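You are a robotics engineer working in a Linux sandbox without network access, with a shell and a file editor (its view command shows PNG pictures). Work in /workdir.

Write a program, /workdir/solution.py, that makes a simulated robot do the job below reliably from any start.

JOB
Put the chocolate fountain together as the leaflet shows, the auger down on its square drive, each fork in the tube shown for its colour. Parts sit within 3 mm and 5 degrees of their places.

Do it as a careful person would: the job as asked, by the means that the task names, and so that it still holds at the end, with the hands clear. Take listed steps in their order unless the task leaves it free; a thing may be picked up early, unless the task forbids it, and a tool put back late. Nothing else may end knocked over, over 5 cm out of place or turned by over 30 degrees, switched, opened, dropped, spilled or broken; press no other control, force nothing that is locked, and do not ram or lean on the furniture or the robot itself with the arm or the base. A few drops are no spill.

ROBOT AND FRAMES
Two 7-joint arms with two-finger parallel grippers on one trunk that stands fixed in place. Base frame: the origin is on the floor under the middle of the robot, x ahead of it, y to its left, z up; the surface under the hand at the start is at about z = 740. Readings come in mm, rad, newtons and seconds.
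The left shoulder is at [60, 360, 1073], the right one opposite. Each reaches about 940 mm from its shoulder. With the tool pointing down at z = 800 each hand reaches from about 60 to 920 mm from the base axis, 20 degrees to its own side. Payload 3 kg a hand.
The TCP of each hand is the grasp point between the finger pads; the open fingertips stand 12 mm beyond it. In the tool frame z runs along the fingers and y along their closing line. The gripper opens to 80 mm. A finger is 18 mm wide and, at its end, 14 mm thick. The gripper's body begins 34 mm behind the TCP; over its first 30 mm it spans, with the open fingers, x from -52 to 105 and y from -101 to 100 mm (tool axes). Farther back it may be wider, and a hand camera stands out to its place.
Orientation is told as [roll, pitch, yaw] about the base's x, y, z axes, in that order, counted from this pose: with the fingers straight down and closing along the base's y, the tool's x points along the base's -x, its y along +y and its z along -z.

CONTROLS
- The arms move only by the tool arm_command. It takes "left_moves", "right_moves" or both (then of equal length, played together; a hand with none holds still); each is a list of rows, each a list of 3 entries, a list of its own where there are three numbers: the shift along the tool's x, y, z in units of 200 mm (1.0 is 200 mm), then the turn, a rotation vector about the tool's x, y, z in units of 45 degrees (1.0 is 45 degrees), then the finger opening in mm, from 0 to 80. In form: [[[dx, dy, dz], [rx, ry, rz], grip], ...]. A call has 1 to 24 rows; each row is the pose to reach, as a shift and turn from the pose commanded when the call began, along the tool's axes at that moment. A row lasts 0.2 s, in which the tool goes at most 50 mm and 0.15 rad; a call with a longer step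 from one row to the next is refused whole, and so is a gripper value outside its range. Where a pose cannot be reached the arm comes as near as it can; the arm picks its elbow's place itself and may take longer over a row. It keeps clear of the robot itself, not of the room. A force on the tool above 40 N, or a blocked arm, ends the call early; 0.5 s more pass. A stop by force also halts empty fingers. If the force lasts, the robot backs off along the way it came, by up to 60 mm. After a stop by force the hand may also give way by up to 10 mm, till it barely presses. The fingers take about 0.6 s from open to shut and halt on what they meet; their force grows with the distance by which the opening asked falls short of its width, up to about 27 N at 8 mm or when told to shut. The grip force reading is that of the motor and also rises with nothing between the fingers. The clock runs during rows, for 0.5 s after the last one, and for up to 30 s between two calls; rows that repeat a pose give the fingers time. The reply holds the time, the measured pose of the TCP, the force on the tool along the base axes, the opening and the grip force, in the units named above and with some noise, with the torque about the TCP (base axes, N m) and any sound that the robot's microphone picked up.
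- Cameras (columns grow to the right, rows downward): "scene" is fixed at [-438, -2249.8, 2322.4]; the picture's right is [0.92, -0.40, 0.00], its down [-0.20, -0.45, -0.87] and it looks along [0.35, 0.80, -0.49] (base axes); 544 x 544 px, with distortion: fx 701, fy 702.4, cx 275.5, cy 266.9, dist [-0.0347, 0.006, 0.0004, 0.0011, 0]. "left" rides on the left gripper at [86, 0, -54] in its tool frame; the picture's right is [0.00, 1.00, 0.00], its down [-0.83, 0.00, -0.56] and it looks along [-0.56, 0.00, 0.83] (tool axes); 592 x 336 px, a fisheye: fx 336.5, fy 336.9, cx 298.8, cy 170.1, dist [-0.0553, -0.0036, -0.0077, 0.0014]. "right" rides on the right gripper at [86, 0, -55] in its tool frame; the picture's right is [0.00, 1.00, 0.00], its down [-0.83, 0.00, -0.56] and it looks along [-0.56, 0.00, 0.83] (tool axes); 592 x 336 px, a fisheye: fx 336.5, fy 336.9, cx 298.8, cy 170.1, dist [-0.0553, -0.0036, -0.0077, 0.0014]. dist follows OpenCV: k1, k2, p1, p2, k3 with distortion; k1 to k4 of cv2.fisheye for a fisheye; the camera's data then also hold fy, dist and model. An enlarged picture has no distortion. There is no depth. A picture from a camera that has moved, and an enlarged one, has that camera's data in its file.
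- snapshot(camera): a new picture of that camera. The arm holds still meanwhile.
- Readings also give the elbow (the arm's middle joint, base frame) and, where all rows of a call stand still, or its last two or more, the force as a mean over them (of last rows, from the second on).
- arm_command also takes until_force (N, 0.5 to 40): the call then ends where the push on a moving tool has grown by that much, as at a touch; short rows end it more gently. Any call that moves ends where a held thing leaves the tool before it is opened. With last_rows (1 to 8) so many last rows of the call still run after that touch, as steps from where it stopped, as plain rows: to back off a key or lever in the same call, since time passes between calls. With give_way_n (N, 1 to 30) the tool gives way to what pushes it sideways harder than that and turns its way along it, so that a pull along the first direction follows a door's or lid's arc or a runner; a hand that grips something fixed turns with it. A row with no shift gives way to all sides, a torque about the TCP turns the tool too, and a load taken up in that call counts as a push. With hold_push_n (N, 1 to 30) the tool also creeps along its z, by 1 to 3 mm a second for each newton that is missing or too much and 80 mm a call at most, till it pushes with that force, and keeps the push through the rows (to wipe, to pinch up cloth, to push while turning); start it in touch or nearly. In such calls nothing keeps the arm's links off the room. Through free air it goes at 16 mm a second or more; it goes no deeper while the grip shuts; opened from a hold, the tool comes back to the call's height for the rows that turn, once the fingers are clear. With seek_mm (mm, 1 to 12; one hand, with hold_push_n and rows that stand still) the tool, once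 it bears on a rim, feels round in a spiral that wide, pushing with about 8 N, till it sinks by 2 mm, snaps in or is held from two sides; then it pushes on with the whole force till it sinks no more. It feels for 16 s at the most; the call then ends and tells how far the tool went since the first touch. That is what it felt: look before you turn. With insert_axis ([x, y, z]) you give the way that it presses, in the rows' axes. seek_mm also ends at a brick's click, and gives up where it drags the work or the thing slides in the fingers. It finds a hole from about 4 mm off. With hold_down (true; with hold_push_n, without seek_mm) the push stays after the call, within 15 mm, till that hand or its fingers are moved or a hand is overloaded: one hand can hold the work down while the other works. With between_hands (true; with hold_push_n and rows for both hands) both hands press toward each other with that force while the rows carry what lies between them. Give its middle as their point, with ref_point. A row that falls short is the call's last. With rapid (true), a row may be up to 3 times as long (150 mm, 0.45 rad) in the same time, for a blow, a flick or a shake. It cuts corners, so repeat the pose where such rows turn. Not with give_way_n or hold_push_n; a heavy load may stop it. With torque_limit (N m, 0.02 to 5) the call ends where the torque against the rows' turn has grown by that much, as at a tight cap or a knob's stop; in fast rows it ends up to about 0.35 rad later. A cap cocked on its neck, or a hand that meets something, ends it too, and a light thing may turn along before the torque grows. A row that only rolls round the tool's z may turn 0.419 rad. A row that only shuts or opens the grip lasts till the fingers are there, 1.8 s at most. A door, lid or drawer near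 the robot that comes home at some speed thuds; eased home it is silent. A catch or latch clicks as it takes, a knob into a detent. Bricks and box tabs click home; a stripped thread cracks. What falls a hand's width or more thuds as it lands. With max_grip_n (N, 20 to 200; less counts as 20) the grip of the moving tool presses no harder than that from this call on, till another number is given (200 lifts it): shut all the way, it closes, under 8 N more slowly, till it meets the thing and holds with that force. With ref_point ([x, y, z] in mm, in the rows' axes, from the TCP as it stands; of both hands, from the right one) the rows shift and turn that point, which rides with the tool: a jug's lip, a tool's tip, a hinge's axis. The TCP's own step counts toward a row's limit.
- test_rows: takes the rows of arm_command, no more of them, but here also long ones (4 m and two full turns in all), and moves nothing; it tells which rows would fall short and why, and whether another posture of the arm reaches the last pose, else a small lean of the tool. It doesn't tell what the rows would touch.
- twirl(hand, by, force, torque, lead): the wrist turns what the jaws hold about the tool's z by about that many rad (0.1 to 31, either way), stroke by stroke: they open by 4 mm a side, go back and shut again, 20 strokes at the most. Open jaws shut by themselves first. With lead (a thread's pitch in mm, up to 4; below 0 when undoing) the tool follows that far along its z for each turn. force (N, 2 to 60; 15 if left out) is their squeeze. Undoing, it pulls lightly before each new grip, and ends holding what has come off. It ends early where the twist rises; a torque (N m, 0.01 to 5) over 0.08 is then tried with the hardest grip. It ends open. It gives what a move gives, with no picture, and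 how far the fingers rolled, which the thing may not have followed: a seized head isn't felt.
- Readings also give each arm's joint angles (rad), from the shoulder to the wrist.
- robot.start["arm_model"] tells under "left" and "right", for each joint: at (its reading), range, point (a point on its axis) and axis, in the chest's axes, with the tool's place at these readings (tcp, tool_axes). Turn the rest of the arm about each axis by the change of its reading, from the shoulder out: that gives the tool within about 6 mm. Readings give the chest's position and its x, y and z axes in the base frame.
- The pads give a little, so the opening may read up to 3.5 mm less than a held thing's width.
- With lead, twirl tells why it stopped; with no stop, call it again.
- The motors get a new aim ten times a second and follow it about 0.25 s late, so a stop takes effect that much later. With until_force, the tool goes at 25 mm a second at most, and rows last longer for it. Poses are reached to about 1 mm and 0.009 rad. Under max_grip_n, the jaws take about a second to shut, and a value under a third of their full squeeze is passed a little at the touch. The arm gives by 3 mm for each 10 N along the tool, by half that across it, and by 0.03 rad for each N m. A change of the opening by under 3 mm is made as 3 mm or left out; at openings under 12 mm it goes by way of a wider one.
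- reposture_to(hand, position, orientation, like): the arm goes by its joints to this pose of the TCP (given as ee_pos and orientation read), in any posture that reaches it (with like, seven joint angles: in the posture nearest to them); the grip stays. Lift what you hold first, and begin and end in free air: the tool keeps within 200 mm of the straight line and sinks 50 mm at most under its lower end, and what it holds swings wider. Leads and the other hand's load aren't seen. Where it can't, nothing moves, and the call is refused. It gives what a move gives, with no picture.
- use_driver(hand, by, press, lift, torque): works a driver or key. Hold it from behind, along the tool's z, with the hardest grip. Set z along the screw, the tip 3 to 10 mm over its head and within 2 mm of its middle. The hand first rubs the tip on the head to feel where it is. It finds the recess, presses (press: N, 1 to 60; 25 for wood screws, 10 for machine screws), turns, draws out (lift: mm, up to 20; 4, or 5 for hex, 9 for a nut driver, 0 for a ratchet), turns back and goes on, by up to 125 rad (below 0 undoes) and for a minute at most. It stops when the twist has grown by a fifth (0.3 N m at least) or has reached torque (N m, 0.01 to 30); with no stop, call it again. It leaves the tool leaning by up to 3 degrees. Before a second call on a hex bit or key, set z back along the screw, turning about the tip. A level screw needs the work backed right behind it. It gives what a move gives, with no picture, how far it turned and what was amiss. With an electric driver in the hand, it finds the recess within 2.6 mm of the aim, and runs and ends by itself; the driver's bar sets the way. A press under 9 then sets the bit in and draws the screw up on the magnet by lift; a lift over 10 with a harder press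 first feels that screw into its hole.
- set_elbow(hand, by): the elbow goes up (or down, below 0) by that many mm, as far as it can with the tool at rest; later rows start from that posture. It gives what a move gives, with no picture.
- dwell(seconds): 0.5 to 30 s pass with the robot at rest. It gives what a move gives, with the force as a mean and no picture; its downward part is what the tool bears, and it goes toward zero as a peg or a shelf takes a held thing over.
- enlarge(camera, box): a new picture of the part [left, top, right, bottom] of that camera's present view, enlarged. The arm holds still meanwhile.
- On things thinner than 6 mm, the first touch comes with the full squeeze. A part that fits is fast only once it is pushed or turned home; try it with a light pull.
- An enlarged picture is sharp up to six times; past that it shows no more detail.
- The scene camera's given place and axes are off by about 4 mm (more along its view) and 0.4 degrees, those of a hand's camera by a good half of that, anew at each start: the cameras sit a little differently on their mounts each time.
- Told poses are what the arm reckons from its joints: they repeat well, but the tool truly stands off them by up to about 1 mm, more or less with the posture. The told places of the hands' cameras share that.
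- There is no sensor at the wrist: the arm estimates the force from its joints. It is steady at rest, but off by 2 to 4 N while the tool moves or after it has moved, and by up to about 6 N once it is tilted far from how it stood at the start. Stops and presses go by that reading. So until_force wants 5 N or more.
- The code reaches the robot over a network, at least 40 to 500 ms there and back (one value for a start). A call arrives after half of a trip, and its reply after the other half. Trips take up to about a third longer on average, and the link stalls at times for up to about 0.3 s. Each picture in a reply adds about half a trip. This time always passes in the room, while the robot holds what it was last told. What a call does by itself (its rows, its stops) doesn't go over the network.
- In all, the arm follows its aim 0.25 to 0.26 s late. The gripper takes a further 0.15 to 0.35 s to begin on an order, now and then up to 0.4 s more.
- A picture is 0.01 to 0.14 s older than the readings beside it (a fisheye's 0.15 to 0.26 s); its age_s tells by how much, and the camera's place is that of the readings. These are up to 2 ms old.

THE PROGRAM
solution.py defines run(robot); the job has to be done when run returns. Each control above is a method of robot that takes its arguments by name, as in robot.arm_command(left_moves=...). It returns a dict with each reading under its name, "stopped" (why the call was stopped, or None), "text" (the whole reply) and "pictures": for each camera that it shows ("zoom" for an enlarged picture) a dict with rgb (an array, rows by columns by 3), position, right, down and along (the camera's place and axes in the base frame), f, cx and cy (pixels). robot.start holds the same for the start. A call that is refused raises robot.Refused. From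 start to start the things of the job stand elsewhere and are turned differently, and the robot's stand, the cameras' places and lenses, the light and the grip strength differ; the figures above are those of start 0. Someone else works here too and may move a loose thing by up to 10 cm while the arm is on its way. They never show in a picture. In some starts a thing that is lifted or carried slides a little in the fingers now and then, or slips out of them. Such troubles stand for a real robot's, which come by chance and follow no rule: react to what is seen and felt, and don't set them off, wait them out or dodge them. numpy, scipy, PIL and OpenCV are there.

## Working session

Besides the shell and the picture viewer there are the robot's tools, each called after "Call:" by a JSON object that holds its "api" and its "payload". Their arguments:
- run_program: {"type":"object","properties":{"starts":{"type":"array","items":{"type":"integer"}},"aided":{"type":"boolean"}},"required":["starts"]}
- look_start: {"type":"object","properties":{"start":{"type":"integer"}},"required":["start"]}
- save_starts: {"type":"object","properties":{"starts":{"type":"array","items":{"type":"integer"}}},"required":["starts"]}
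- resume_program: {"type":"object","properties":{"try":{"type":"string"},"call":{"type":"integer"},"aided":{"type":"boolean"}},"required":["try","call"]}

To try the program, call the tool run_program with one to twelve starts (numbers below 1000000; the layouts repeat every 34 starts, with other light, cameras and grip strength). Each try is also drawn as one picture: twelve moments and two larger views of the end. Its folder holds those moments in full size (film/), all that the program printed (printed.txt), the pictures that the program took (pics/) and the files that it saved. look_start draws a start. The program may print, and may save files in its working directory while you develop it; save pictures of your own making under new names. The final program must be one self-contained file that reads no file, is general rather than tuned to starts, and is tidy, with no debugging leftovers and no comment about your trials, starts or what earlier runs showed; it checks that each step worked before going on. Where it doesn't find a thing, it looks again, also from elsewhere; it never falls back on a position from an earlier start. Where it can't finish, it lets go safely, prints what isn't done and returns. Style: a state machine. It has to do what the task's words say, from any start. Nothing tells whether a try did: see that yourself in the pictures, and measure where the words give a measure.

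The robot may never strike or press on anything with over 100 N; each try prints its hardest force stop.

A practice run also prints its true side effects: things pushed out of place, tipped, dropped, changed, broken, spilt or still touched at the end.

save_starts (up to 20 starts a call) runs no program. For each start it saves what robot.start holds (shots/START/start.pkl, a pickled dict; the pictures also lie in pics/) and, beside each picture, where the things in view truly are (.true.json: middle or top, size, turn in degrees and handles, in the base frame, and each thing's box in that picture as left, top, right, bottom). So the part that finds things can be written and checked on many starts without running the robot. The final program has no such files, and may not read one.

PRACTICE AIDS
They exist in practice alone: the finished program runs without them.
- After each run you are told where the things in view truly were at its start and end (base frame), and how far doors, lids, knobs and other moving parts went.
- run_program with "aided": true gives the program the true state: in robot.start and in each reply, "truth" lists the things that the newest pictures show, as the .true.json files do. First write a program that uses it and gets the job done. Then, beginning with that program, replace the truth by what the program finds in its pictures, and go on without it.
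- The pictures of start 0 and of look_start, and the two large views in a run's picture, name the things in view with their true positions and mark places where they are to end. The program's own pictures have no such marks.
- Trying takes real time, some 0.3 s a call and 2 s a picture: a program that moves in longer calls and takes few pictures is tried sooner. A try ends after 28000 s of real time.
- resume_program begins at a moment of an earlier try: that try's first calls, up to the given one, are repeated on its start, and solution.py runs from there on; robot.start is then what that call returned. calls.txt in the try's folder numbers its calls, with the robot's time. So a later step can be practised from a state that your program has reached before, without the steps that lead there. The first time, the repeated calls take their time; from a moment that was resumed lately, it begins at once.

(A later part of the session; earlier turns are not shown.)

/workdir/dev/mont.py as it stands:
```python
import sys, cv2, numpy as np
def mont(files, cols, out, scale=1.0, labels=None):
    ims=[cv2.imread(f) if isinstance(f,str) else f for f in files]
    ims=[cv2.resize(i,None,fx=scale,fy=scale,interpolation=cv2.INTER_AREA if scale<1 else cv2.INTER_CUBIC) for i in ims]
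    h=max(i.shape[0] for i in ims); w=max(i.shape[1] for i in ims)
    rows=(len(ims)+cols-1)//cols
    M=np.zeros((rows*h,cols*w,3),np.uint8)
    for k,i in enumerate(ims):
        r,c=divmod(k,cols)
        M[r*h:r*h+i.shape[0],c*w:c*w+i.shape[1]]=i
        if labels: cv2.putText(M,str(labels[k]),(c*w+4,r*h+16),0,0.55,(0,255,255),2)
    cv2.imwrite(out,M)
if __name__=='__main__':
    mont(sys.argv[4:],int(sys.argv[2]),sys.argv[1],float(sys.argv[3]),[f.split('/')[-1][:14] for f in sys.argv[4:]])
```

View /workdir/v/a.png

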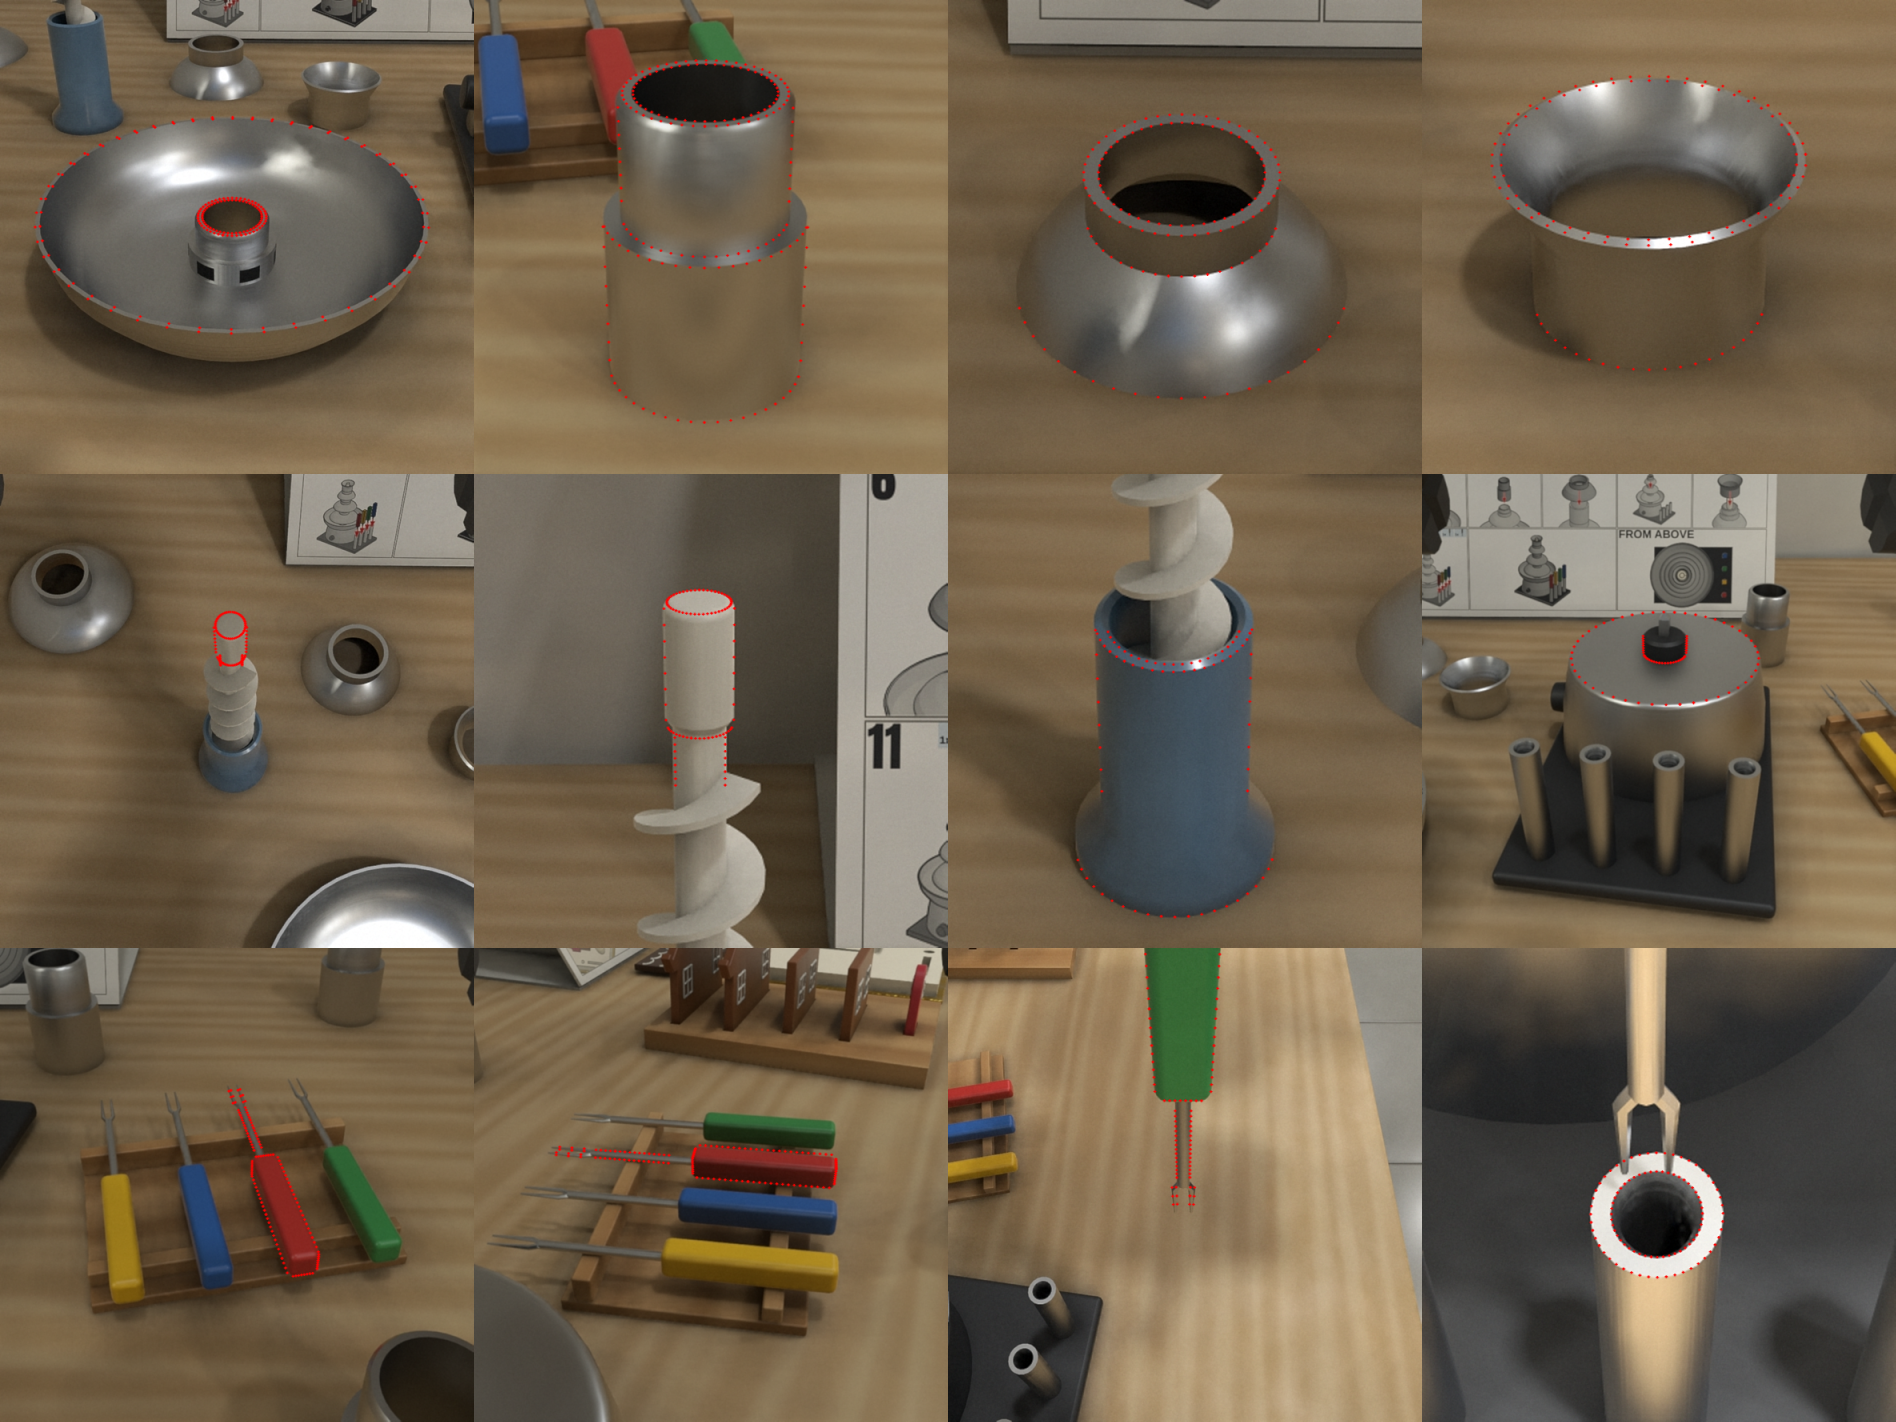

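```bash
cd /workdir; ls; ls src dev; wc -l src/*.py; cat src/a_head.py src/b_geom.py
```

```text
dev
pics
runs
shots
solution.py
src
start0
v
dev:
common.py
e1.py
e2.py
e3.py
e4.py
e5.py
e6.py
e7.py
e8.py
kin.py
lay.py
lib0.py
lib1.py
m2.py
m3.py
meas.py
mont.py
mos.py
show.py
t1.py
t2.py
t3.py
t4.py
t5.py
t6.py

src:
a_head.py
b_geom.py
c_view.py
f_space.py
   65 src/a_head.py
  109 src/b_geom.py
  193 src/c_view.py
  161 src/f_space.py
  528 total
"""Assembles the chocolate fountain of the leaflet with two arms.

Lengths are in mm and angles in degrees. A pose is [x, y, z, yaw, pitch] of the TCP: the fingers
always close along a level line, yaw is the heading from the hand's camera to the TCP (it is not
wrapped, so it also tells how far the wrist is wound), and a positive pitch raises the camera.
"""
import itertools
from collections import namedtuple

import cv2
import numpy as np
from scipy.optimize import least_squares
from scipy.sparse.csgraph import dijkstra
from scipy.spatial.transform import Rotation

HANDS = ("left", "right")
OTHER = {"left": "right", "right": "left"}
SIDE = {"left": 1.0, "right": -1.0}
UP = np.array([0.0, 0.0, 1.0])
TABLE = 740.0

# ------------------------------------------------------------------------------------- the kit

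# Heights count from a part's foot. width: what the fingers close on, grip below its top; body: (radius,
# from, to) of the cylinders that enclose it; rings, arcs and walls: the edges that show all round, those
# that show on the near side and the outlines; marks: the rings that tell it from afar.
Kind = namedtuple("Kind", "height width grip body rings arcs walls marks")


def tier(height, skirt):
    return Kind(height, 45.0, -1.0, ((skirt, 0, 12), (0.8 * skirt, 12, 22), (23, 22, height)),
                ((19.15, height), (22.55, height)), ((skirt, 0), (22.55, height - 12)), (), ((19.2, height), (skirt, 0)))


KINDS = {
    "base": Kind(100.0, 0.0, 0.0, ((76, 0, 40), (72, 40, 85), (15, 85, 115)), ((65, 85),), ((15, 85),), ((15, 85, 98),),
                 ((15, 97), (65, 85))),
    "basin": Kind(30.0, 36.4, 1.0, ((75, 0, 15), (95, 15, 40)), ((15, 30), (17.2, 30), (92.2, 40), (94.4, 40)), (), (),
                  ((93.2, 40), (93.2, 40), (15, 30))),
    "riser": Kind(69.0, 36.4, 10.0, ((23, 0, 40), (19, 40, 69)), ((15, 69), (17.2, 69)), ((22.5, 40), (18.2, 40), (22.5, 0)),
                  ((18.2, 44, 66), (22.5, 2, 38)), ((15, 69), (15, 69), (22.5, 40))),
    "large": tier(36.0, 66.0),
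    "medium": tier(34.0, 53.0),
    "small": tier(33.0, 40.0),
    "crown": Kind(33.0, 58.0, 2.0, ((23, 0, 20), (29, 20, 33)), ((27.35, 33), (29.05, 33)), ((22.5, 0),), (), ((28.3, 33),)),
    "auger": Kind(205.0, 14.0, 5.0, ((14, 0, 170), (7, 170, 205)), ((6.4, 204.3),), ((6.8, 178),),
                  ((7, 179, 203), (5.25, 164, 175)), ()),
    "pot": Kind(75.0, 0.0, 0.0, ((26, 0, 15), (19, 15, 75)), (), ((16, 75), (18.6, 75), (26, 1)), ((18.6, 20, 73),),
                ((17, 75), (26, 2))),
}
TIERS = ("large", "medium", "small")

# The leaflet's steps: each part, and how high over the table its top stands once it is seated.
STEPS = (("basin", 115.0), ("riser", 170.0), ("large", 157.0), ("riser", 226.0), ("medium", 213.0),
         ("riser", 282.0), ("small", 269.0), ("auger", 304.0), ("crown", 302.0))

TUBE_PLACES = np.array([[123.0, y, 94.0] for y in (55.5, 18.5, -18.5, -55.5)])
TUBE_BORE, TUBE_RIM = 5.5, 8.0
HANDLE = np.array([6.5, 6.5, 35.0])
FORK_TIP = 109.0
LEAFLET_WIDTH, LEAFLET_DEPTH, LEAFLET_LEAN = 420.0, 193.0, 27.0

# Warmth and greenness (see features) of the handles, and of wood, dark wood and steel.
COLOURS = {"red": (1.95, -0.68), "yellow": (2.15, 0.68), "green": (0.1, 0.88), "blue": (-1.1, 0.0)}
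NEUTRALS = ((0.8, 0.1), (1.4, 0.08), (0.15, 0.05))


# ------------------------------------------------------------------------------------ geometry

def norm(v):
    return np.linalg.norm(v, axis=-1)


def unit(v):
    return v / np.maximum(norm(v), 1e-9)[..., None]


def dot(a, b):
    return (a * b).sum(-1)


def wrap(angle, period=360.0):
    return (angle + period / 2) % period - period / 2


def heading(yaw):
    a = np.radians(yaw)
    return np.stack([np.cos(a), np.sin(a), 0 * a], -1)


def bearing(v):
    return np.degrees(np.arctan2(v[..., 1], v[..., 0]))


def turned(yaw):
    return Rotation.from_euler("z", yaw, degrees=True).as_matrix()


def tool_axes(pose):
    """The tool's x, y and z as columns, for one pose or many."""
    ahead, pitch = heading(pose[..., 3]), np.radians(pose[..., 4])[..., None]
    return np.stack([UP * np.sin(pitch) - ahead * np.cos(pitch), heading(pose[..., 3] + 90),
                     -UP * np.cos(pitch) - ahead * np.sin(pitch)], -1)


def shifted(pose, shift):
    return pose + np.r_[shift, 0.0, 0.0]


def frame_about(up, ahead):
    """Axes as columns, with z along up and x as near to ahead as can be."""
    side = unit(np.cross(up, ahead))
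    return np.stack([np.cross(side, up), side, up], -1)


def lean_of(up):
    return np.degrees(np.arccos(np.clip(up[2], -1, 1)))


# -------------------------------------------------------------------------------- wire models

# A wire is a pair of arrays: points on a thing's edges, and the directions along them. The outline of
# a round or rounded thing depends on the eye, which is given in the thing's own axes.

def circle(radius, height=0.0, count=48):
    angles = np.arange(count) * 360.0 / count
    return radius * heading(angles) + height * UP, heading(angles + 90)


def segment(a, b, count):
    return np.linspace(a, b, count), np.tile(unit(b - a), (count, 1))


def joined(wires):
    return tuple(np.concatenate(part) for part in zip(*wires))


def rod(a, b, radius, eye, count=8):
    along = unit(b - a)
    toward = eye - a - along * dot(eye - a, along)
    near = min(radius / norm(toward), 0.9)
    sides = [radius * (near * unit(toward) + way * np.sqrt(1 - near ** 2) * np.cross(along, unit(toward))) for way in (-1, 1)]
    return joined(segment(a + side, b + side, count) for side in sides)


def part_wire(kind, eye):
    """An upright part, counted from the middle of its top."""
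    shape = KINDS[kind]
    wires = [circle(radius, height - shape.height) for radius, height in shape.rings]
    for radius, height in shape.arcs:
        points, along = circle(radius, height - shape.height)
        near = dot(unit(points[:, :2]), unit(eye[:2])) > 0.25
        wires.append((points[near], along[near]))
    wires += [rod((low - shape.height) * UP, (high - shape.height) * UP, radius, eye) for radius, low, high in shape.walls]
    return joined(wires)


def tube_wire():
    return joined([circle(TUBE_BORE), circle(TUBE_RIM)])


def fork_wire(eye):
    """A fork with its tines down and spread along y, counted from the middle of its handle."""
    rounding = 2.2
    corners = (HANDLE - rounding) * np.array(list(itertools.product((-1, 1), repeat=3)))
    seen = (corners - eye) @ frame_about(unit(-eye), np.array([0.3, 1.0, 0.2]))
    outline = corners[cv2.convexHull((seen[:, :2] / seen[:, 2:]).astype(np.float32), returnPoints=False)[:, 0]]
    wires = [rod(-48 * UP, -86 * UP, 2.0, eye, 16)]
    for a, b in zip(outline, np.roll(outline, 1, 0)):
        out = unit(np.cross(b - a, a - eye))
        out *= rounding * np.sign(dot(out, a))
        wires.append(segment(a + out, b + out, 24 if norm(b - a) > 20 else 8))
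    wires += [rod(np.array([0, 2.9 * way, -93.0]), np.array([0, 2.7 * way, -106.0]), 0.65, eye, 3) for way in (-1, 1)]
    return joined(wires)
```

```bash
cd /workdir; cat src/c_view.py src/f_space.py
```

```text
# ------------------------------------------------------------------------------------ pictures

class View:
    """A picture of a hand's camera. mount: the camera's shift and turn from where it is told to be."""

    def __init__(self, picture, tcp, axes, opening, mount):
        self.picture, self.tcp, self.tool = picture, tcp, axes
        self.rgb = np.asarray(picture["rgb"])
        self.focal = np.array([picture["f"], picture.get("fy", picture["f"])])
        self.centre = np.array([picture["cx"], picture["cy"]])
        self.remount(mount)
        self.log = np.log(cv2.GaussianBlur(self.rgb.astype(np.float32), (0, 0), 0.7) + 8)
        self.open = self._beside_fingers(opening)

    def remount(self, mount):
        told = np.array([self.picture[k] for k in ("right", "down", "along")], float).T
        self.place = np.asarray(self.picture["position"], float) + told @ mount[:3]
        self.axes = told @ Rotation.from_rotvec(np.radians(mount[3:])).as_matrix()

    def project(self, points):
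        p = (points - self.place) @ self.axes
        if self.picture.get("model") != "fisheye":
            return p[..., :2] / np.maximum(p[..., 2:], 1.0) * self.focal + self.centre
        off = norm(p[..., :2])[..., None] + 1e-9
        angle = np.minimum(np.arctan2(off, p[..., 2:]), 1.3)
        k, a = self.picture["dist"], angle * angle
        return angle * (1 + a * (k[0] + a * (k[1] + a * (k[2] + a * k[3])))) * p[..., :2] / off * self.focal + self.centre

    def ray(self, pixels):
        """Directions through pixels of an enlarged picture."""
        p = (np.asarray(pixels, float) - self.centre) / self.focal
        return unit(np.concatenate([p, np.ones_like(p[..., :1])], -1) @ self.axes.T)

    def scale(self, point):
        """Pixels per mm at a point."""
        return self.focal[0] / norm(point - self.place)

    @staticmethod
    def read(image, pixels):
        pixels = np.asarray(pixels, np.float32)
        grid = pixels.reshape(-1, pixels.shape[-2], 2)
        values = cv2.remap(image, grid, None, cv2.INTER_LINEAR, borderMode=cv2.BORDER_REPLICATE)
        return values.reshape(pixels.shape[:-1] + image.shape[2:])

    def sees(self, pixels):
        return self.read(self.open, pixels) > 0.99

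    def edges(self, blur):
        """Edges as doubled directions; their length nears 1 as the contrast grows."""
        blur = max(blur, 0.8)
        t = doubled_edges(cv2.GaussianBlur(features(self.log), (0, 0), blur))
        contrast = np.sqrt(norm(t)) * 2.5 * np.hypot(blur, 1.2)
        return (unit(t) * (self.open * contrast / (contrast + 0.15))[..., None]).astype(np.float32)

    def _beside_fingers(self, opening):
        mask = np.zeros(self.rgb.shape[:2], np.float32)
        mask[2:-2, 2:-2] = 1
        sections = ((13, -1, 15), (-11, -1, 16), (-24, 7, 27), (-40, 7, 27))
        for side in (-1, 1):
            for pair in zip(sections, sections[1:]):
                corners = np.array([[x, side * (opening / 2 + y), z] for z, *ys in pair for y in ys for x in (-11, 11)])
                outline = np.clip(self.project(self.tcp + corners @ self.tool.T), -2e4, 2e4).astype(np.int32)
                cv2.fillConvexPoly(mask, cv2.convexHull(outline), 0.0)
        return mask


def features(log):
    """Brightness, warmth (red over blue) and greenness of a picture in log colours."""
    mix = np.array([[0.35, 1.5, -0.75], [0.45, 0.0, 1.5], [0.2, -1.5, -0.75]], np.float32)
    return log @ mix


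def tint(log, colour):
    """From -1 to 1: how much nearer a pixel is to this handle colour than to any other colour."""
    hue = features(log)[..., 1:]
    gaps = {name: norm((hue - np.float32(value)) * np.float32([1, 2])) for name, value in [*COLOURS.items(), *enumerate(NEUTRALS)]}
    own = gaps.pop(colour)
    other = np.min(list(gaps.values()), 0)
    return (other - own) / (other + own)


def doubled_edges(image):
    """For each pixel its squared gradient, as a vector at twice its angle."""
    gx, gy = (cv2.Sobel(image, -1, *order) / 8 for order in ((1, 0), (0, 1)))
    return np.stack([dot(gx, gx) - dot(gy, gy), 2 * dot(gx, gy)], -1)


Fit = namedtuple("Fit", "origin axes score")


def fit(view, wire, origin, axes, shifts, turns=()):
    """Lays a wire on the edges of a view. It may go by each of the shifts and turns (base axes), either way."""
    moves = np.array([np.r_[shift, 0, 0, 0] for shift in shifts] + [np.r_[0, 0, 0, np.radians(turn)] for turn in turns])
    points, along = (part @ axes.T for part in wire)
    scale, chance = view.scale(origin + points.mean(0)), np.random.default_rng(0)

    def placed(amounts, at=points):
        change = np.atleast_2d(amounts) @ moves
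        return view.project(origin + change[:, None, :3] + at @ Rotation.from_rotvec(change[:, 3:]).as_matrix().transpose(0, 2, 1))

    def linear(amounts):
        pixels = placed(amounts)[0]
        normal = unit(placed(amounts, points + 0.1 * along)[0] - pixels)[:, ::-1] * [1, -1]
        rates = dot(placed(amounts + 0.01 * np.eye(len(moves))) - pixels, normal).T * 100 / scale
        return pixels, normal, np.stack([normal[:, 0] ** 2 - normal[:, 1] ** 2, 2 * normal[:, 0] * normal[:, 1]], -1), rates

    kept = np.zeros((1, len(moves)))
    for blur, count, spread in ((0.7, 1500 * len(moves), None), (0.45, 2000, 0.8), (0.25, 1000, 0.35)):
        _, _, doubled, rates = linear(kept[0])
        if spread is None:
            trials = chance.uniform(-1, 1, (count, len(moves)))
        else:
            shape = np.linalg.inv(rates.T @ rates / len(rates) / spread ** 2 + 9 * np.eye(len(moves)))
            trials = kept[np.arange(count) % len(kept)] + chance.multivariate_normal(0 * kept[0], shape, count)
        trials = np.clip(np.r_[kept, trials], -1, 1)
        scores = dot(view.read(view.edges(blur * scale), placed(trials)), doubled).mean(1)
        kept = trials[np.argsort(0.01 * dot(trials, trials) - scores)[:count // 100]]

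    amounts, edges = kept[0], view.edges(0.15 * scale)
    for window in (0.6, 0.5, 0.4, 0.4):
        pixels, normal, doubled, rates = linear(amounts)
        offsets = np.linspace(-window, window, 25)
        strength = dot(view.read(edges, pixels[:, None] + scale * offsets[:, None] * normal[:, None]), doubled[:, None])
        off = offsets[strength.argmax(1)]
        weight = np.maximum(strength.max(1), 0) ** 2 * (np.abs(off) < window) / (1 + (off / 0.25) ** 2)
        weight *= 600 / (weight.sum() + 1)
        amounts = amounts + np.linalg.solve(rates.T * weight @ rates + 4 * np.eye(len(moves)), rates.T @ (weight * off) - 4 * amounts)
    seen = view.sees(pixels[None])[0]
    score = strength[:, 6:-6].max(1).sum() / max(seen.sum(), 0.4 * len(seen))
    change = amounts @ moves
    return Fit(origin + change[:3], Rotation.from_rotvec(change[3:]).as_matrix() @ axes, float(score))


class Plan:
    """Several views laid on level planes: rows run along x and columns along y."""

    def __init__(self, views, low, high, step):
        self.views, self.low, self.step = views, np.asarray(low, float), step
        self.grid = np.stack(np.meshgrid(*(np.arange(a, b, step) for a, b in zip(low, high)), indexing="ij"), -1)
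        self.fields = {}

    def layers(self, height):
        points = np.concatenate([self.grid, np.full(self.grid.shape[:2] + (1,), TABLE + height)], -1)
        for view in self.views:
            pixels = view.project(points).astype(np.float32)
            steep = (view.place[2] - TABLE - height) / norm(points - view.place)
            yield view.read(view.log, pixels), (view.sees(pixels) * np.maximum(steep - 0.4, 0)).astype(np.float32)

    def field(self, height):
        """Edges at this height, as doubled directions of length up to 1, and how well each place is seen."""
        if height not in self.fields:
            edges = seen = 0
            for log, weight in self.layers(height):
                t = doubled_edges(features(log)) * np.float32([-1, 1])
                edges = edges + t * (weight / (norm(t) + 0.05 ** 2))[..., None]
                seen = seen + weight
            self.fields[height] = edges, seen
        return self.fields[height]

    def ring(self, radius, height):
        """For each place, how much of a ring about it shows as an edge."""
        edges, seen = self.field(height)
        reach = int(radius / self.step) + 3
        x, y = np.mgrid[-reach:reach + 1, -reach:reach + 1] * self.step
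        band = np.exp(-0.5 * ((np.hypot(x, y) - radius) / (0.7 * self.step)) ** 2).astype(np.float32)
        band /= band.sum()
        angle = 2 * np.arctan2(y, x)

        def summed(image, kernel):
            return cv2.filter2D(image, -1, kernel.astype(np.float32), borderType=cv2.BORDER_CONSTANT)
        return (summed(edges[..., 0], band * np.cos(angle)) + summed(edges[..., 1], band * np.sin(angle))) / (summed(seen, band) + 0.12)

    def score(self, kind):
        return np.mean([self.ring(*ring) for ring in KINDS[kind].marks], 0)

    def share(self, height, test):
        """For each place, the share of the views in which test(log colours) holds."""
        hits = seen = 0
        for log, weight in self.layers(height):
            hits, seen = hits + weight * test(log), seen + weight
        return hits / (seen + 0.02)

    def at(self, image, points):
        return View.read(image.astype(np.float32), ((points[..., :2] - self.low) / self.step)[..., ::-1])

    def peak(self, image):
        index = np.unravel_index(np.argmax(image), image.shape)
        return self.grid[index], float(image[index])

    def within(self, point, radius):
        return norm(self.grid - point[:2]) < radius


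# ------------------------------------------------------------------------------------ free space

def hand_balls(opening):
    """Balls (x, y, z, radius) in the tool's axes that enclose a hand with its camera."""
    balls = [(x, y, -45, 12) for x in (-11, 11) for y in np.linspace(-93, 93, 9)]
    balls += [(0, y, z, 31) for z in (-68, -100) for y in np.linspace(-78, 78, 5)]
    balls += [(-38, 0, z, 22) for z in (-56, -76)] + [(95, 0, -68, 21), (65, 0, -85, 12), (40, 0, -92, 16)]
    balls += [(0, 0, -135, 50), (0, -62, -130, 38), (0, 62, -130, 38)] + [(0, 0, z, 50) for z in (-180, -220, -262)]
    for side in (-1, 1):
        balls += [(0, side * (opening / 2 + 7), 3, 9), (0, side * (opening / 2 + 16), -20, 11)]
    return np.array(balls, float)


def arm_state(hand, poses):
    """Balls around forearm and wrist, and by how much (mm or degrees) the joints stay off their limits."""
    shoulder = np.array([60.0, 360.0 * SIDE[hand], 1073.0])
    x, y, z = np.moveaxis(tool_axes(poses), -1, 0)
    flange = poses[:, :3] - 207 * z
    out = unit(flange - shoulder)
    for _ in range(7):
        wrist = flange - 88 * out
        span, line = norm(wrist - shoulder), unit(wrist - shoulder)
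        above = unit(UP - line * line[:, 2:])
        d = np.clip(span, 100, 719)[:, None]
        bend = np.arccos((392.8 ** 2 + d * d - 326.6 ** 2) / (2 * 392.8 * d)) + 0.2116
        fore = np.cos(bend) * line - np.sin(bend) * above
        out = unit(fore - z * dot(fore, z)[:, None])
    pivot, level = np.cross(z, out), np.cross(line, above)
    twist = np.degrees(np.arccos(np.clip(dot(level, pivot), -1, 1)))
    flex = np.degrees(np.arccos(np.clip(dot(fore, z), -1, 1)))
    plain = bearing(line) - poses[:, 3]
    roll = SIDE[hand] * (plain + wrap(np.degrees(np.arctan2(dot(out, y), -dot(out, x))) - plain))
    slack = np.min([714 - span, span - 250, 145 - twist, flex - 18, 165 - flex, 204 - roll, roll + 114], 0)
    layout = np.array([(0, -5, 54), (0, 40, 52), (0, 85, 54), (60, 102, 32), (100, 100, 30), (140, 90, 34),
                       (185, 45, 52), (235, 0, 60), (300, 0, 62), (384, 0, 85)], float)
    centres = wrist[:, None] - layout[:, :1] * fore[:, None] + layout[:, 1:2] * SIDE[hand] * pivot[:, None]
    return centres, layout[:, 2], slack


def robot_balls(hand, poses, balls):
    centres, radii, slack = arm_state(hand, poses)
    placed = poses[:, None, :3] + np.einsum("nij,mj->nmi", tool_axes(poses), balls[:, :3])
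    return np.concatenate([placed, centres], 1), np.r_[balls[:, 3], radii], slack


def body_balls(kind):
    """Balls along the edges of an upright part, counted from the middle of its top."""
    balls = []
    for radius, low, high in KINDS[kind].body:
        size = min(7.0, (high - low) / 2)
        for z in np.linspace(low + size, high - size, 1 + int((high - low) / 30)):
            ring = circle(radius - size, z - KINDS[kind].height, 1 + int((radius - size) / 4))[0]
            balls += [np.r_[point, size] for point in ring]
    return np.array(balls)


def cylinders(kind, top):
    foot = top[2] - KINDS[kind].height
    return [(top[0], top[1], radius, foot + low, foot + high) for radius, low, high in KINDS[kind].body]


class Space:
    """What the arms must keep off: upright cylinders, boxes, the other arm, the room and strange things."""

    def __init__(self, posts, boxes, balls, room):
        self.posts = np.array(posts, np.float32).reshape(-1, 5)
        self.boxes, self.balls, self.room = boxes, balls, room

    def distance(self, points):
        points = points.astype(np.float32)
        x, y, z = np.moveaxis(points, -1, 0)
        d = self.room.distance(x, y, z)
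        for px, py, radius, low, high in self.posts:
            a, b = np.hypot(x - px, y - py) - radius, np.maximum(low - z, z - high)
            d = np.minimum(d, np.hypot(np.maximum(a, 0), np.maximum(b, 0)) + np.minimum(np.maximum(a, b), 0))
        for centre, axes, half in self.boxes:
            q = np.abs((points - centre) @ axes) - half
            d = np.minimum(d, norm(np.maximum(q, 0)) + np.minimum(q.max(-1), 0))
        for px, py, pz, radius in self.balls:
            d = np.minimum(d, np.sqrt((x - px) ** 2 + (y - py) ** 2 + (z - pz) ** 2) - radius)
        return d

    def check(self, hand, poses, balls):
        """For each pose, the room around the arm and the slack of its joints."""
        poses = np.asarray(poses, float)
        centres, radii, slack = robot_balls(hand, poses.reshape(-1, 5), balls)
        return (self.distance(centres) - radii).min(1).reshape(poses.shape[:-1]), slack.reshape(poses.shape[:-1])

    def merit(self, hand, poses, balls, enough=25.0):
        """How good each pose is: the room around it, less a toll near the joints' limits."""
        room, slack = self.check(hand, poses, balls)
        return np.where(slack < 0, -500.0 + slack, np.minimum(room, enough) - 0.3 * np.maximum(20 - slack, 0))

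    def route(self, hand, start, goal, balls, margin):
        """The shortest chain of straight moves from start to goal over raised places, or None."""
        nodes = [start, goal]
        for end, lift in itertools.product((start, goal), (45, 100, 170, 250, 330, 410)):
            nodes.append(drawn_in(hand, shifted(end, lift * UP)))
        for end, x, y, z in itertools.product((start, goal), (430, 600), (100, 330), (1120, 1270)):
            nodes.append(np.r_[x, y * SIDE[hand], z, end[3:]])
        nodes = np.array(nodes)
        room, slack = self.check(hand, nodes, balls)

        def free(i, j):
            poses = np.linspace(nodes[i], nodes[j], int(effort(nodes[j] - nodes[i]) / 12) + 2)
            wanted = np.minimum(margin, np.minimum(room[0] + 0.2 * effort(poses - start),
                                                   room[1] + 0.2 * effort(poses - goal)) - 2)
            have, joints = self.check(hand, poses, balls)
            return (have >= wanted).all() and joints.min() >= min(0.0, slack[0] - 2)

        cost = effort(nodes[:, None] - nodes[None]) + 15
        usable = (room >= min(margin, room[:2].min())) & (slack >= 0)
        cost[:, 2:][:, ~usable[2:]] = np.inf
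        proven = set()
        while True:
            before = dijkstra(np.where(np.isfinite(cost), cost, 0), indices=0, return_predecessors=True)[1]
            if before[1] < 0:
                return None
            chain = [1]
            while chain[0]:
                chain.insert(0, before[chain[0]])
            for leg in zip(chain, chain[1:]):
                if leg not in proven and not free(*leg):
                    cost[leg] = np.inf
                    break
                proven.add(leg)
            else:
                return list(nodes[chain[1:]])


def effort(change):
    """The length of a move, with a turn counted as the way of the hand's far corners."""
    return np.hypot(norm(change[..., :3]), 2.0 * norm(change[..., 3:]))


def drawn_in(hand, pose):
    """The pose, moved toward its shoulder as far as the arm's reach asks for."""
    inward = unit(np.array([60.0, 360.0 * SIDE[hand], pose[2]]) - pose[:3])
    options = pose + np.arange(0, 300, 15)[:, None] * np.r_[inward, 0, 0]
    return options[np.argmax(arm_state(hand, options)[2] > 10)]


class Room:
    """The table with the walls behind it and the things on it that are no part of the job."""

    STRANGE_HEIGHT = 112.0

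    def __init__(self, near=np.inf, far=1100.0, left=700.0, plan=None, strange=None):
        self.near, self.far, self.left, self.plan = near, far, left, plan
        if plan is not None:
            self.gaps = cv2.distanceTransform((~strange).astype(np.uint8), cv2.DIST_L2, 5) * plan.step

    def distance(self, x, y, z):
        shelf = np.hypot(np.maximum(self.far - 260 - x, 0), np.maximum(TABLE + 480 - z, 0))
        d = np.min([z - TABLE + 8, self.far - x, self.left - y, shelf], 0)
        if self.plan is not None:
            gap = self.plan.at(self.gaps, np.stack([x, y], -1))
            d = np.minimum(d, np.hypot(gap, np.maximum(z - TABLE - self.STRANGE_HEIGHT, 0)))
        return d
```

```bash
cd /workdir; cat dev/common.py dev/lay.py dev/lib1.py dev/t1.py dev/show.py
```

```text
import sys,pickle,glob,time,os; sys.path.insert(0,'/workdir/dev')
from mont import mont
import numpy as np,cv2
def src(names=None):
    return ''.join(open(f).read() for f in sorted(glob.glob('/workdir/src/*.py')) if names is None or os.path.basename(f)[0] in names)
NAMES={'fountain base':'base','fountain basin':'basin','riser tube':'riser','large tier':'large','medium tier':'medium','small tier':'small','fountain crown':'crown','auger':'auger','narrow pot':'pot','dipping fork':'fork','fork rest':'rest','leaflet':'leaflet'}
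def truth(T):
    out={}
    for t in T:
        k=NAMES.get(t['name'])
        if k is None: continue
        c=np.array(t['centre'],float)
        if k=='base': c[:2]-=32*np.array([np.cos(np.radians(t['yaw'])),np.sin(np.radians(t['yaw']))])
        out.setdefault(k,[]).append(np.r_[c,t['yaw']])
    return out
def overlay(view,wire,origin,axes,flip=True,im=None,col=(0,0,255)):
    im=np.ascontiguousarray(view.rgb[...,::-1]).copy() if im is None else im
    for p in view.project(origin+wire[0]@axes.T):
        if np.abs(p).max()<5000: cv2.circle(im,(int(p[0]*8),int(p[1]*8)),9,col,-1,cv2.LINE_AA,3)
    return np.ascontiguousarray(im[::-1,::-1]) if flip else im
def load_view(View,f,opening=80):
    r=pickle.load(open(f,'rb')); c=list(r['pictures'].values())[0]
    A=np.array([c[k] for k in('right','down','along')]).T
    M=np.array([[0,1,0],[-0.827,0,-0.5623],[-0.5623,0,0.827]]).T
    R=A@M.T; tcp=np.array(c['position'])-R@[86,0,-54.5]
    return View(c,tcp,R,opening,np.zeros(6))
import json, pickle, numpy as np
def things(s):
    out={}
    for c in ('scene','left','right'):
        for t in json.load(open(f'shots/{s}/pics/000_{c}.true.json'))['things']:
            out[(t['name'],tuple(t['centre']))]=t
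    return list(out.values())
if __name__=='__main__':
  names=set()
  for s in range(34):
    T=things(s)
    st=pickle.load(open(f'shots/{s}/start.pkl','rb'))
    line=f'{s:2d} '
    for n in ['fountain base','fountain basin','large tier','medium tier','small tier','fountain crown','auger','fork rest','riser tube']:
        for t in T:
            if t['name']==n:
                line+=f"{n.replace('fountain ','')[:4]}:{t['centre'][0]:.0f},{t['centre'][1]:.0f}"+(f"/{t['yaw']:.0f}" if n in('fountain base','fork rest') else '')+' '
    line+=f"z{[t['foot_top_z'][0] for t in T if t['name']=='fountain base']}"
    print(line)
    names|={(t['name'],tuple(t['size'])) for t in T}
  print(sorted(names))
import pickle; np.set_printoptions(suppress=True,precision=2,linewidth=200)
R0=np.diag([-1.,1.,-1.])
NAMES={'fountain base':'base','fountain basin':'basin','riser tube':'riser','large tier':'large','medium tier':'medium','small tier':'small','fountain crown':'crown','auger':'auger','narrow pot':'pot','dipping fork':'fork','fork rest':'rest','leaflet':'leaflet'}
class Bot:
    def __init__(s,robot):
        s.r=robot; s.last=robot.start if 'time' in robot.start else robot.dwell(seconds=0.5); s.grip={h:min(80.,s.last[h+'_opening']) for h in HANDS}
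        for h in HANDS:
            if s.last[h+'_gripper_force']>5: s.grip[h]=0.
        s.yaw={h:float(np.degrees(s.last[h+'_orientation'][2])) for h in HANDS}
    def frame(s,h): return np.array(s.last[h+'_ee_pos'],float), Rotation.from_euler('xyz',s.last[h+'_orientation']).as_matrix()@R0
    def pose(s,h):
        p,R=s.frame(h); yaw=bearing(R[:,1])-90; yaw=s.yaw[h]+wrap(yaw-s.yaw[h]); s.yaw[h]=yaw
        return np.r_[p,yaw,np.degrees(np.arctan2(R[2,0],-R[2,2]))]
    def say(s,h,tag=''):
        L=s.last
        print(tag,h[0],np.round(s.pose(h),1),'F',L[h+'_contact_force'],'T',L[h+'_wrist_torque'],'op',L[h+'_opening'],L[h+'_gripper_force'],'t',L['time'],(L['stopped'] or '')[:70].replace('the force on the tool changed by as much as','FORCE'), {k:v for k,v in L.items() if 'sound' in k or 'heard' in k} or '')
    def go(s,h,c,grip=None,step=45,hold=0,tag='',**kw):
        a=s.pose(h); c=np.array(c,float)
        if len(c)==3: c=np.r_[c,np.round(a[3:])]
        if grip is not None: s.grip[h]=float(grip)
        n=int(max(1,np.ceil(norm(c[:3]-a[:3])/step),np.ceil(np.hypot(*(c[3:]-a[3:]))/8)))
        P=[a+(c-a)*k/n for k in range(1,n+1)]+[c]*hold
        while P:
            p0,Ra=s.frame(h); rows=[]
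            m=24 if len(P)<=24 and np.hypot(*(c[3:]-s.pose(h)[3:]))<170 else 18
            for q in P[:m]:
                rows.append([(Ra.T@(q[:3]-p0)/200).tolist(),(Rotation.from_matrix(Ra.T@tool_axes(q)).as_rotvec()/(np.pi/4)).tolist(),s.grip[h]])
            s.yaw[h]=P[:m][-1][3]; P=P[m:]
            s.last=s.r.arm_command(**{h+'_moves':rows},**kw)
            if s.last['stopped']: break
        s.say(h,tag); return s.last
    def still(s,h,n,grip=None,tag='',**kw):
        if grip is not None: s.grip[h]=float(grip)
        s.last=s.r.arm_command(**{h+'_moves':[[[0,0,0],[0,0,0],s.grip[h]]]*n},**kw); s.say(h,tag); return s.last
    def truth(s,cam,kinds,name=None):
        r=s.r.snapshot(camera=cam)
        if name: pickle.dump(r,open(name+'.pkl','wb'))
        for t in r.get('truth',[]):
            if NAMES.get(t['name']) in kinds: print('   true',t['name'],t['centre'],'yaw',t['yaw'],'tilt',t['tilt'],t['foot_top_z'])
        return r
from common import *
exec(src('abc'))
for f in sorted(glob.glob('runs/00[89]*/survey.pkl')):
    o,T=pickle.load(open(f,'rb')); T=truth(T)
    t0=time.time()
    V=[View(c,p[0],p[1],80,np.zeros(6)) for h,k,c,p in o if k=='snap']
    pl=Plan(V,(250,-520),(1100,740),1.5)
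    line=f[5:16]
    for k in ['base','basin','pot','large','medium','small','crown','riser']:
        S=pl.score(k); tr=[]; F=S.copy()
        for t in T[k]:
            m=pl.within(t,8); p,s=pl.peak(S*m); tr.append(f'{s:.2f}/{norm(p-t[:2]):.0f}'); F[pl.within(t,25)]=0
        p,s=pl.peak(F); near=min((norm(p-t[:2]),kk) for kk in T for t in T[kk])
        line+=f" {k[:3]} {','.join(tr)} !{s:.2f}{near[1][:3] if near[0]<40 else ''}"
    print(line, round(time.time()-t0,1))
im=[np.ascontiguousarray((v.rgb*(0.5+0.5*v.open[...,None])).astype(np.uint8)[::-1,::-1,::-1]) for v in V[:2]]
mont(im,2,'v/a.png')
import sys,pickle,cv2,numpy as np
sys.path.insert(0,'/workdir/dev')
from mont import mont
d=sys.argv[1]; out=sys.argv[2]; cols=int(sys.argv[3]); sc=float(sys.argv[4]); names=sys.argv[5:]
ims=[]
for n in names:
    r=pickle.load(open(f'{d}/{n}.pkl','rb'))
    p=r['pictures'] if 'pictures' in r else {'a':r}
    c=list(p.values())[0]
    ims.append(np.ascontiguousarray(c['rgb'][::-1,::-1,::-1]))
mont(ims,cols,out,sc,names)
```

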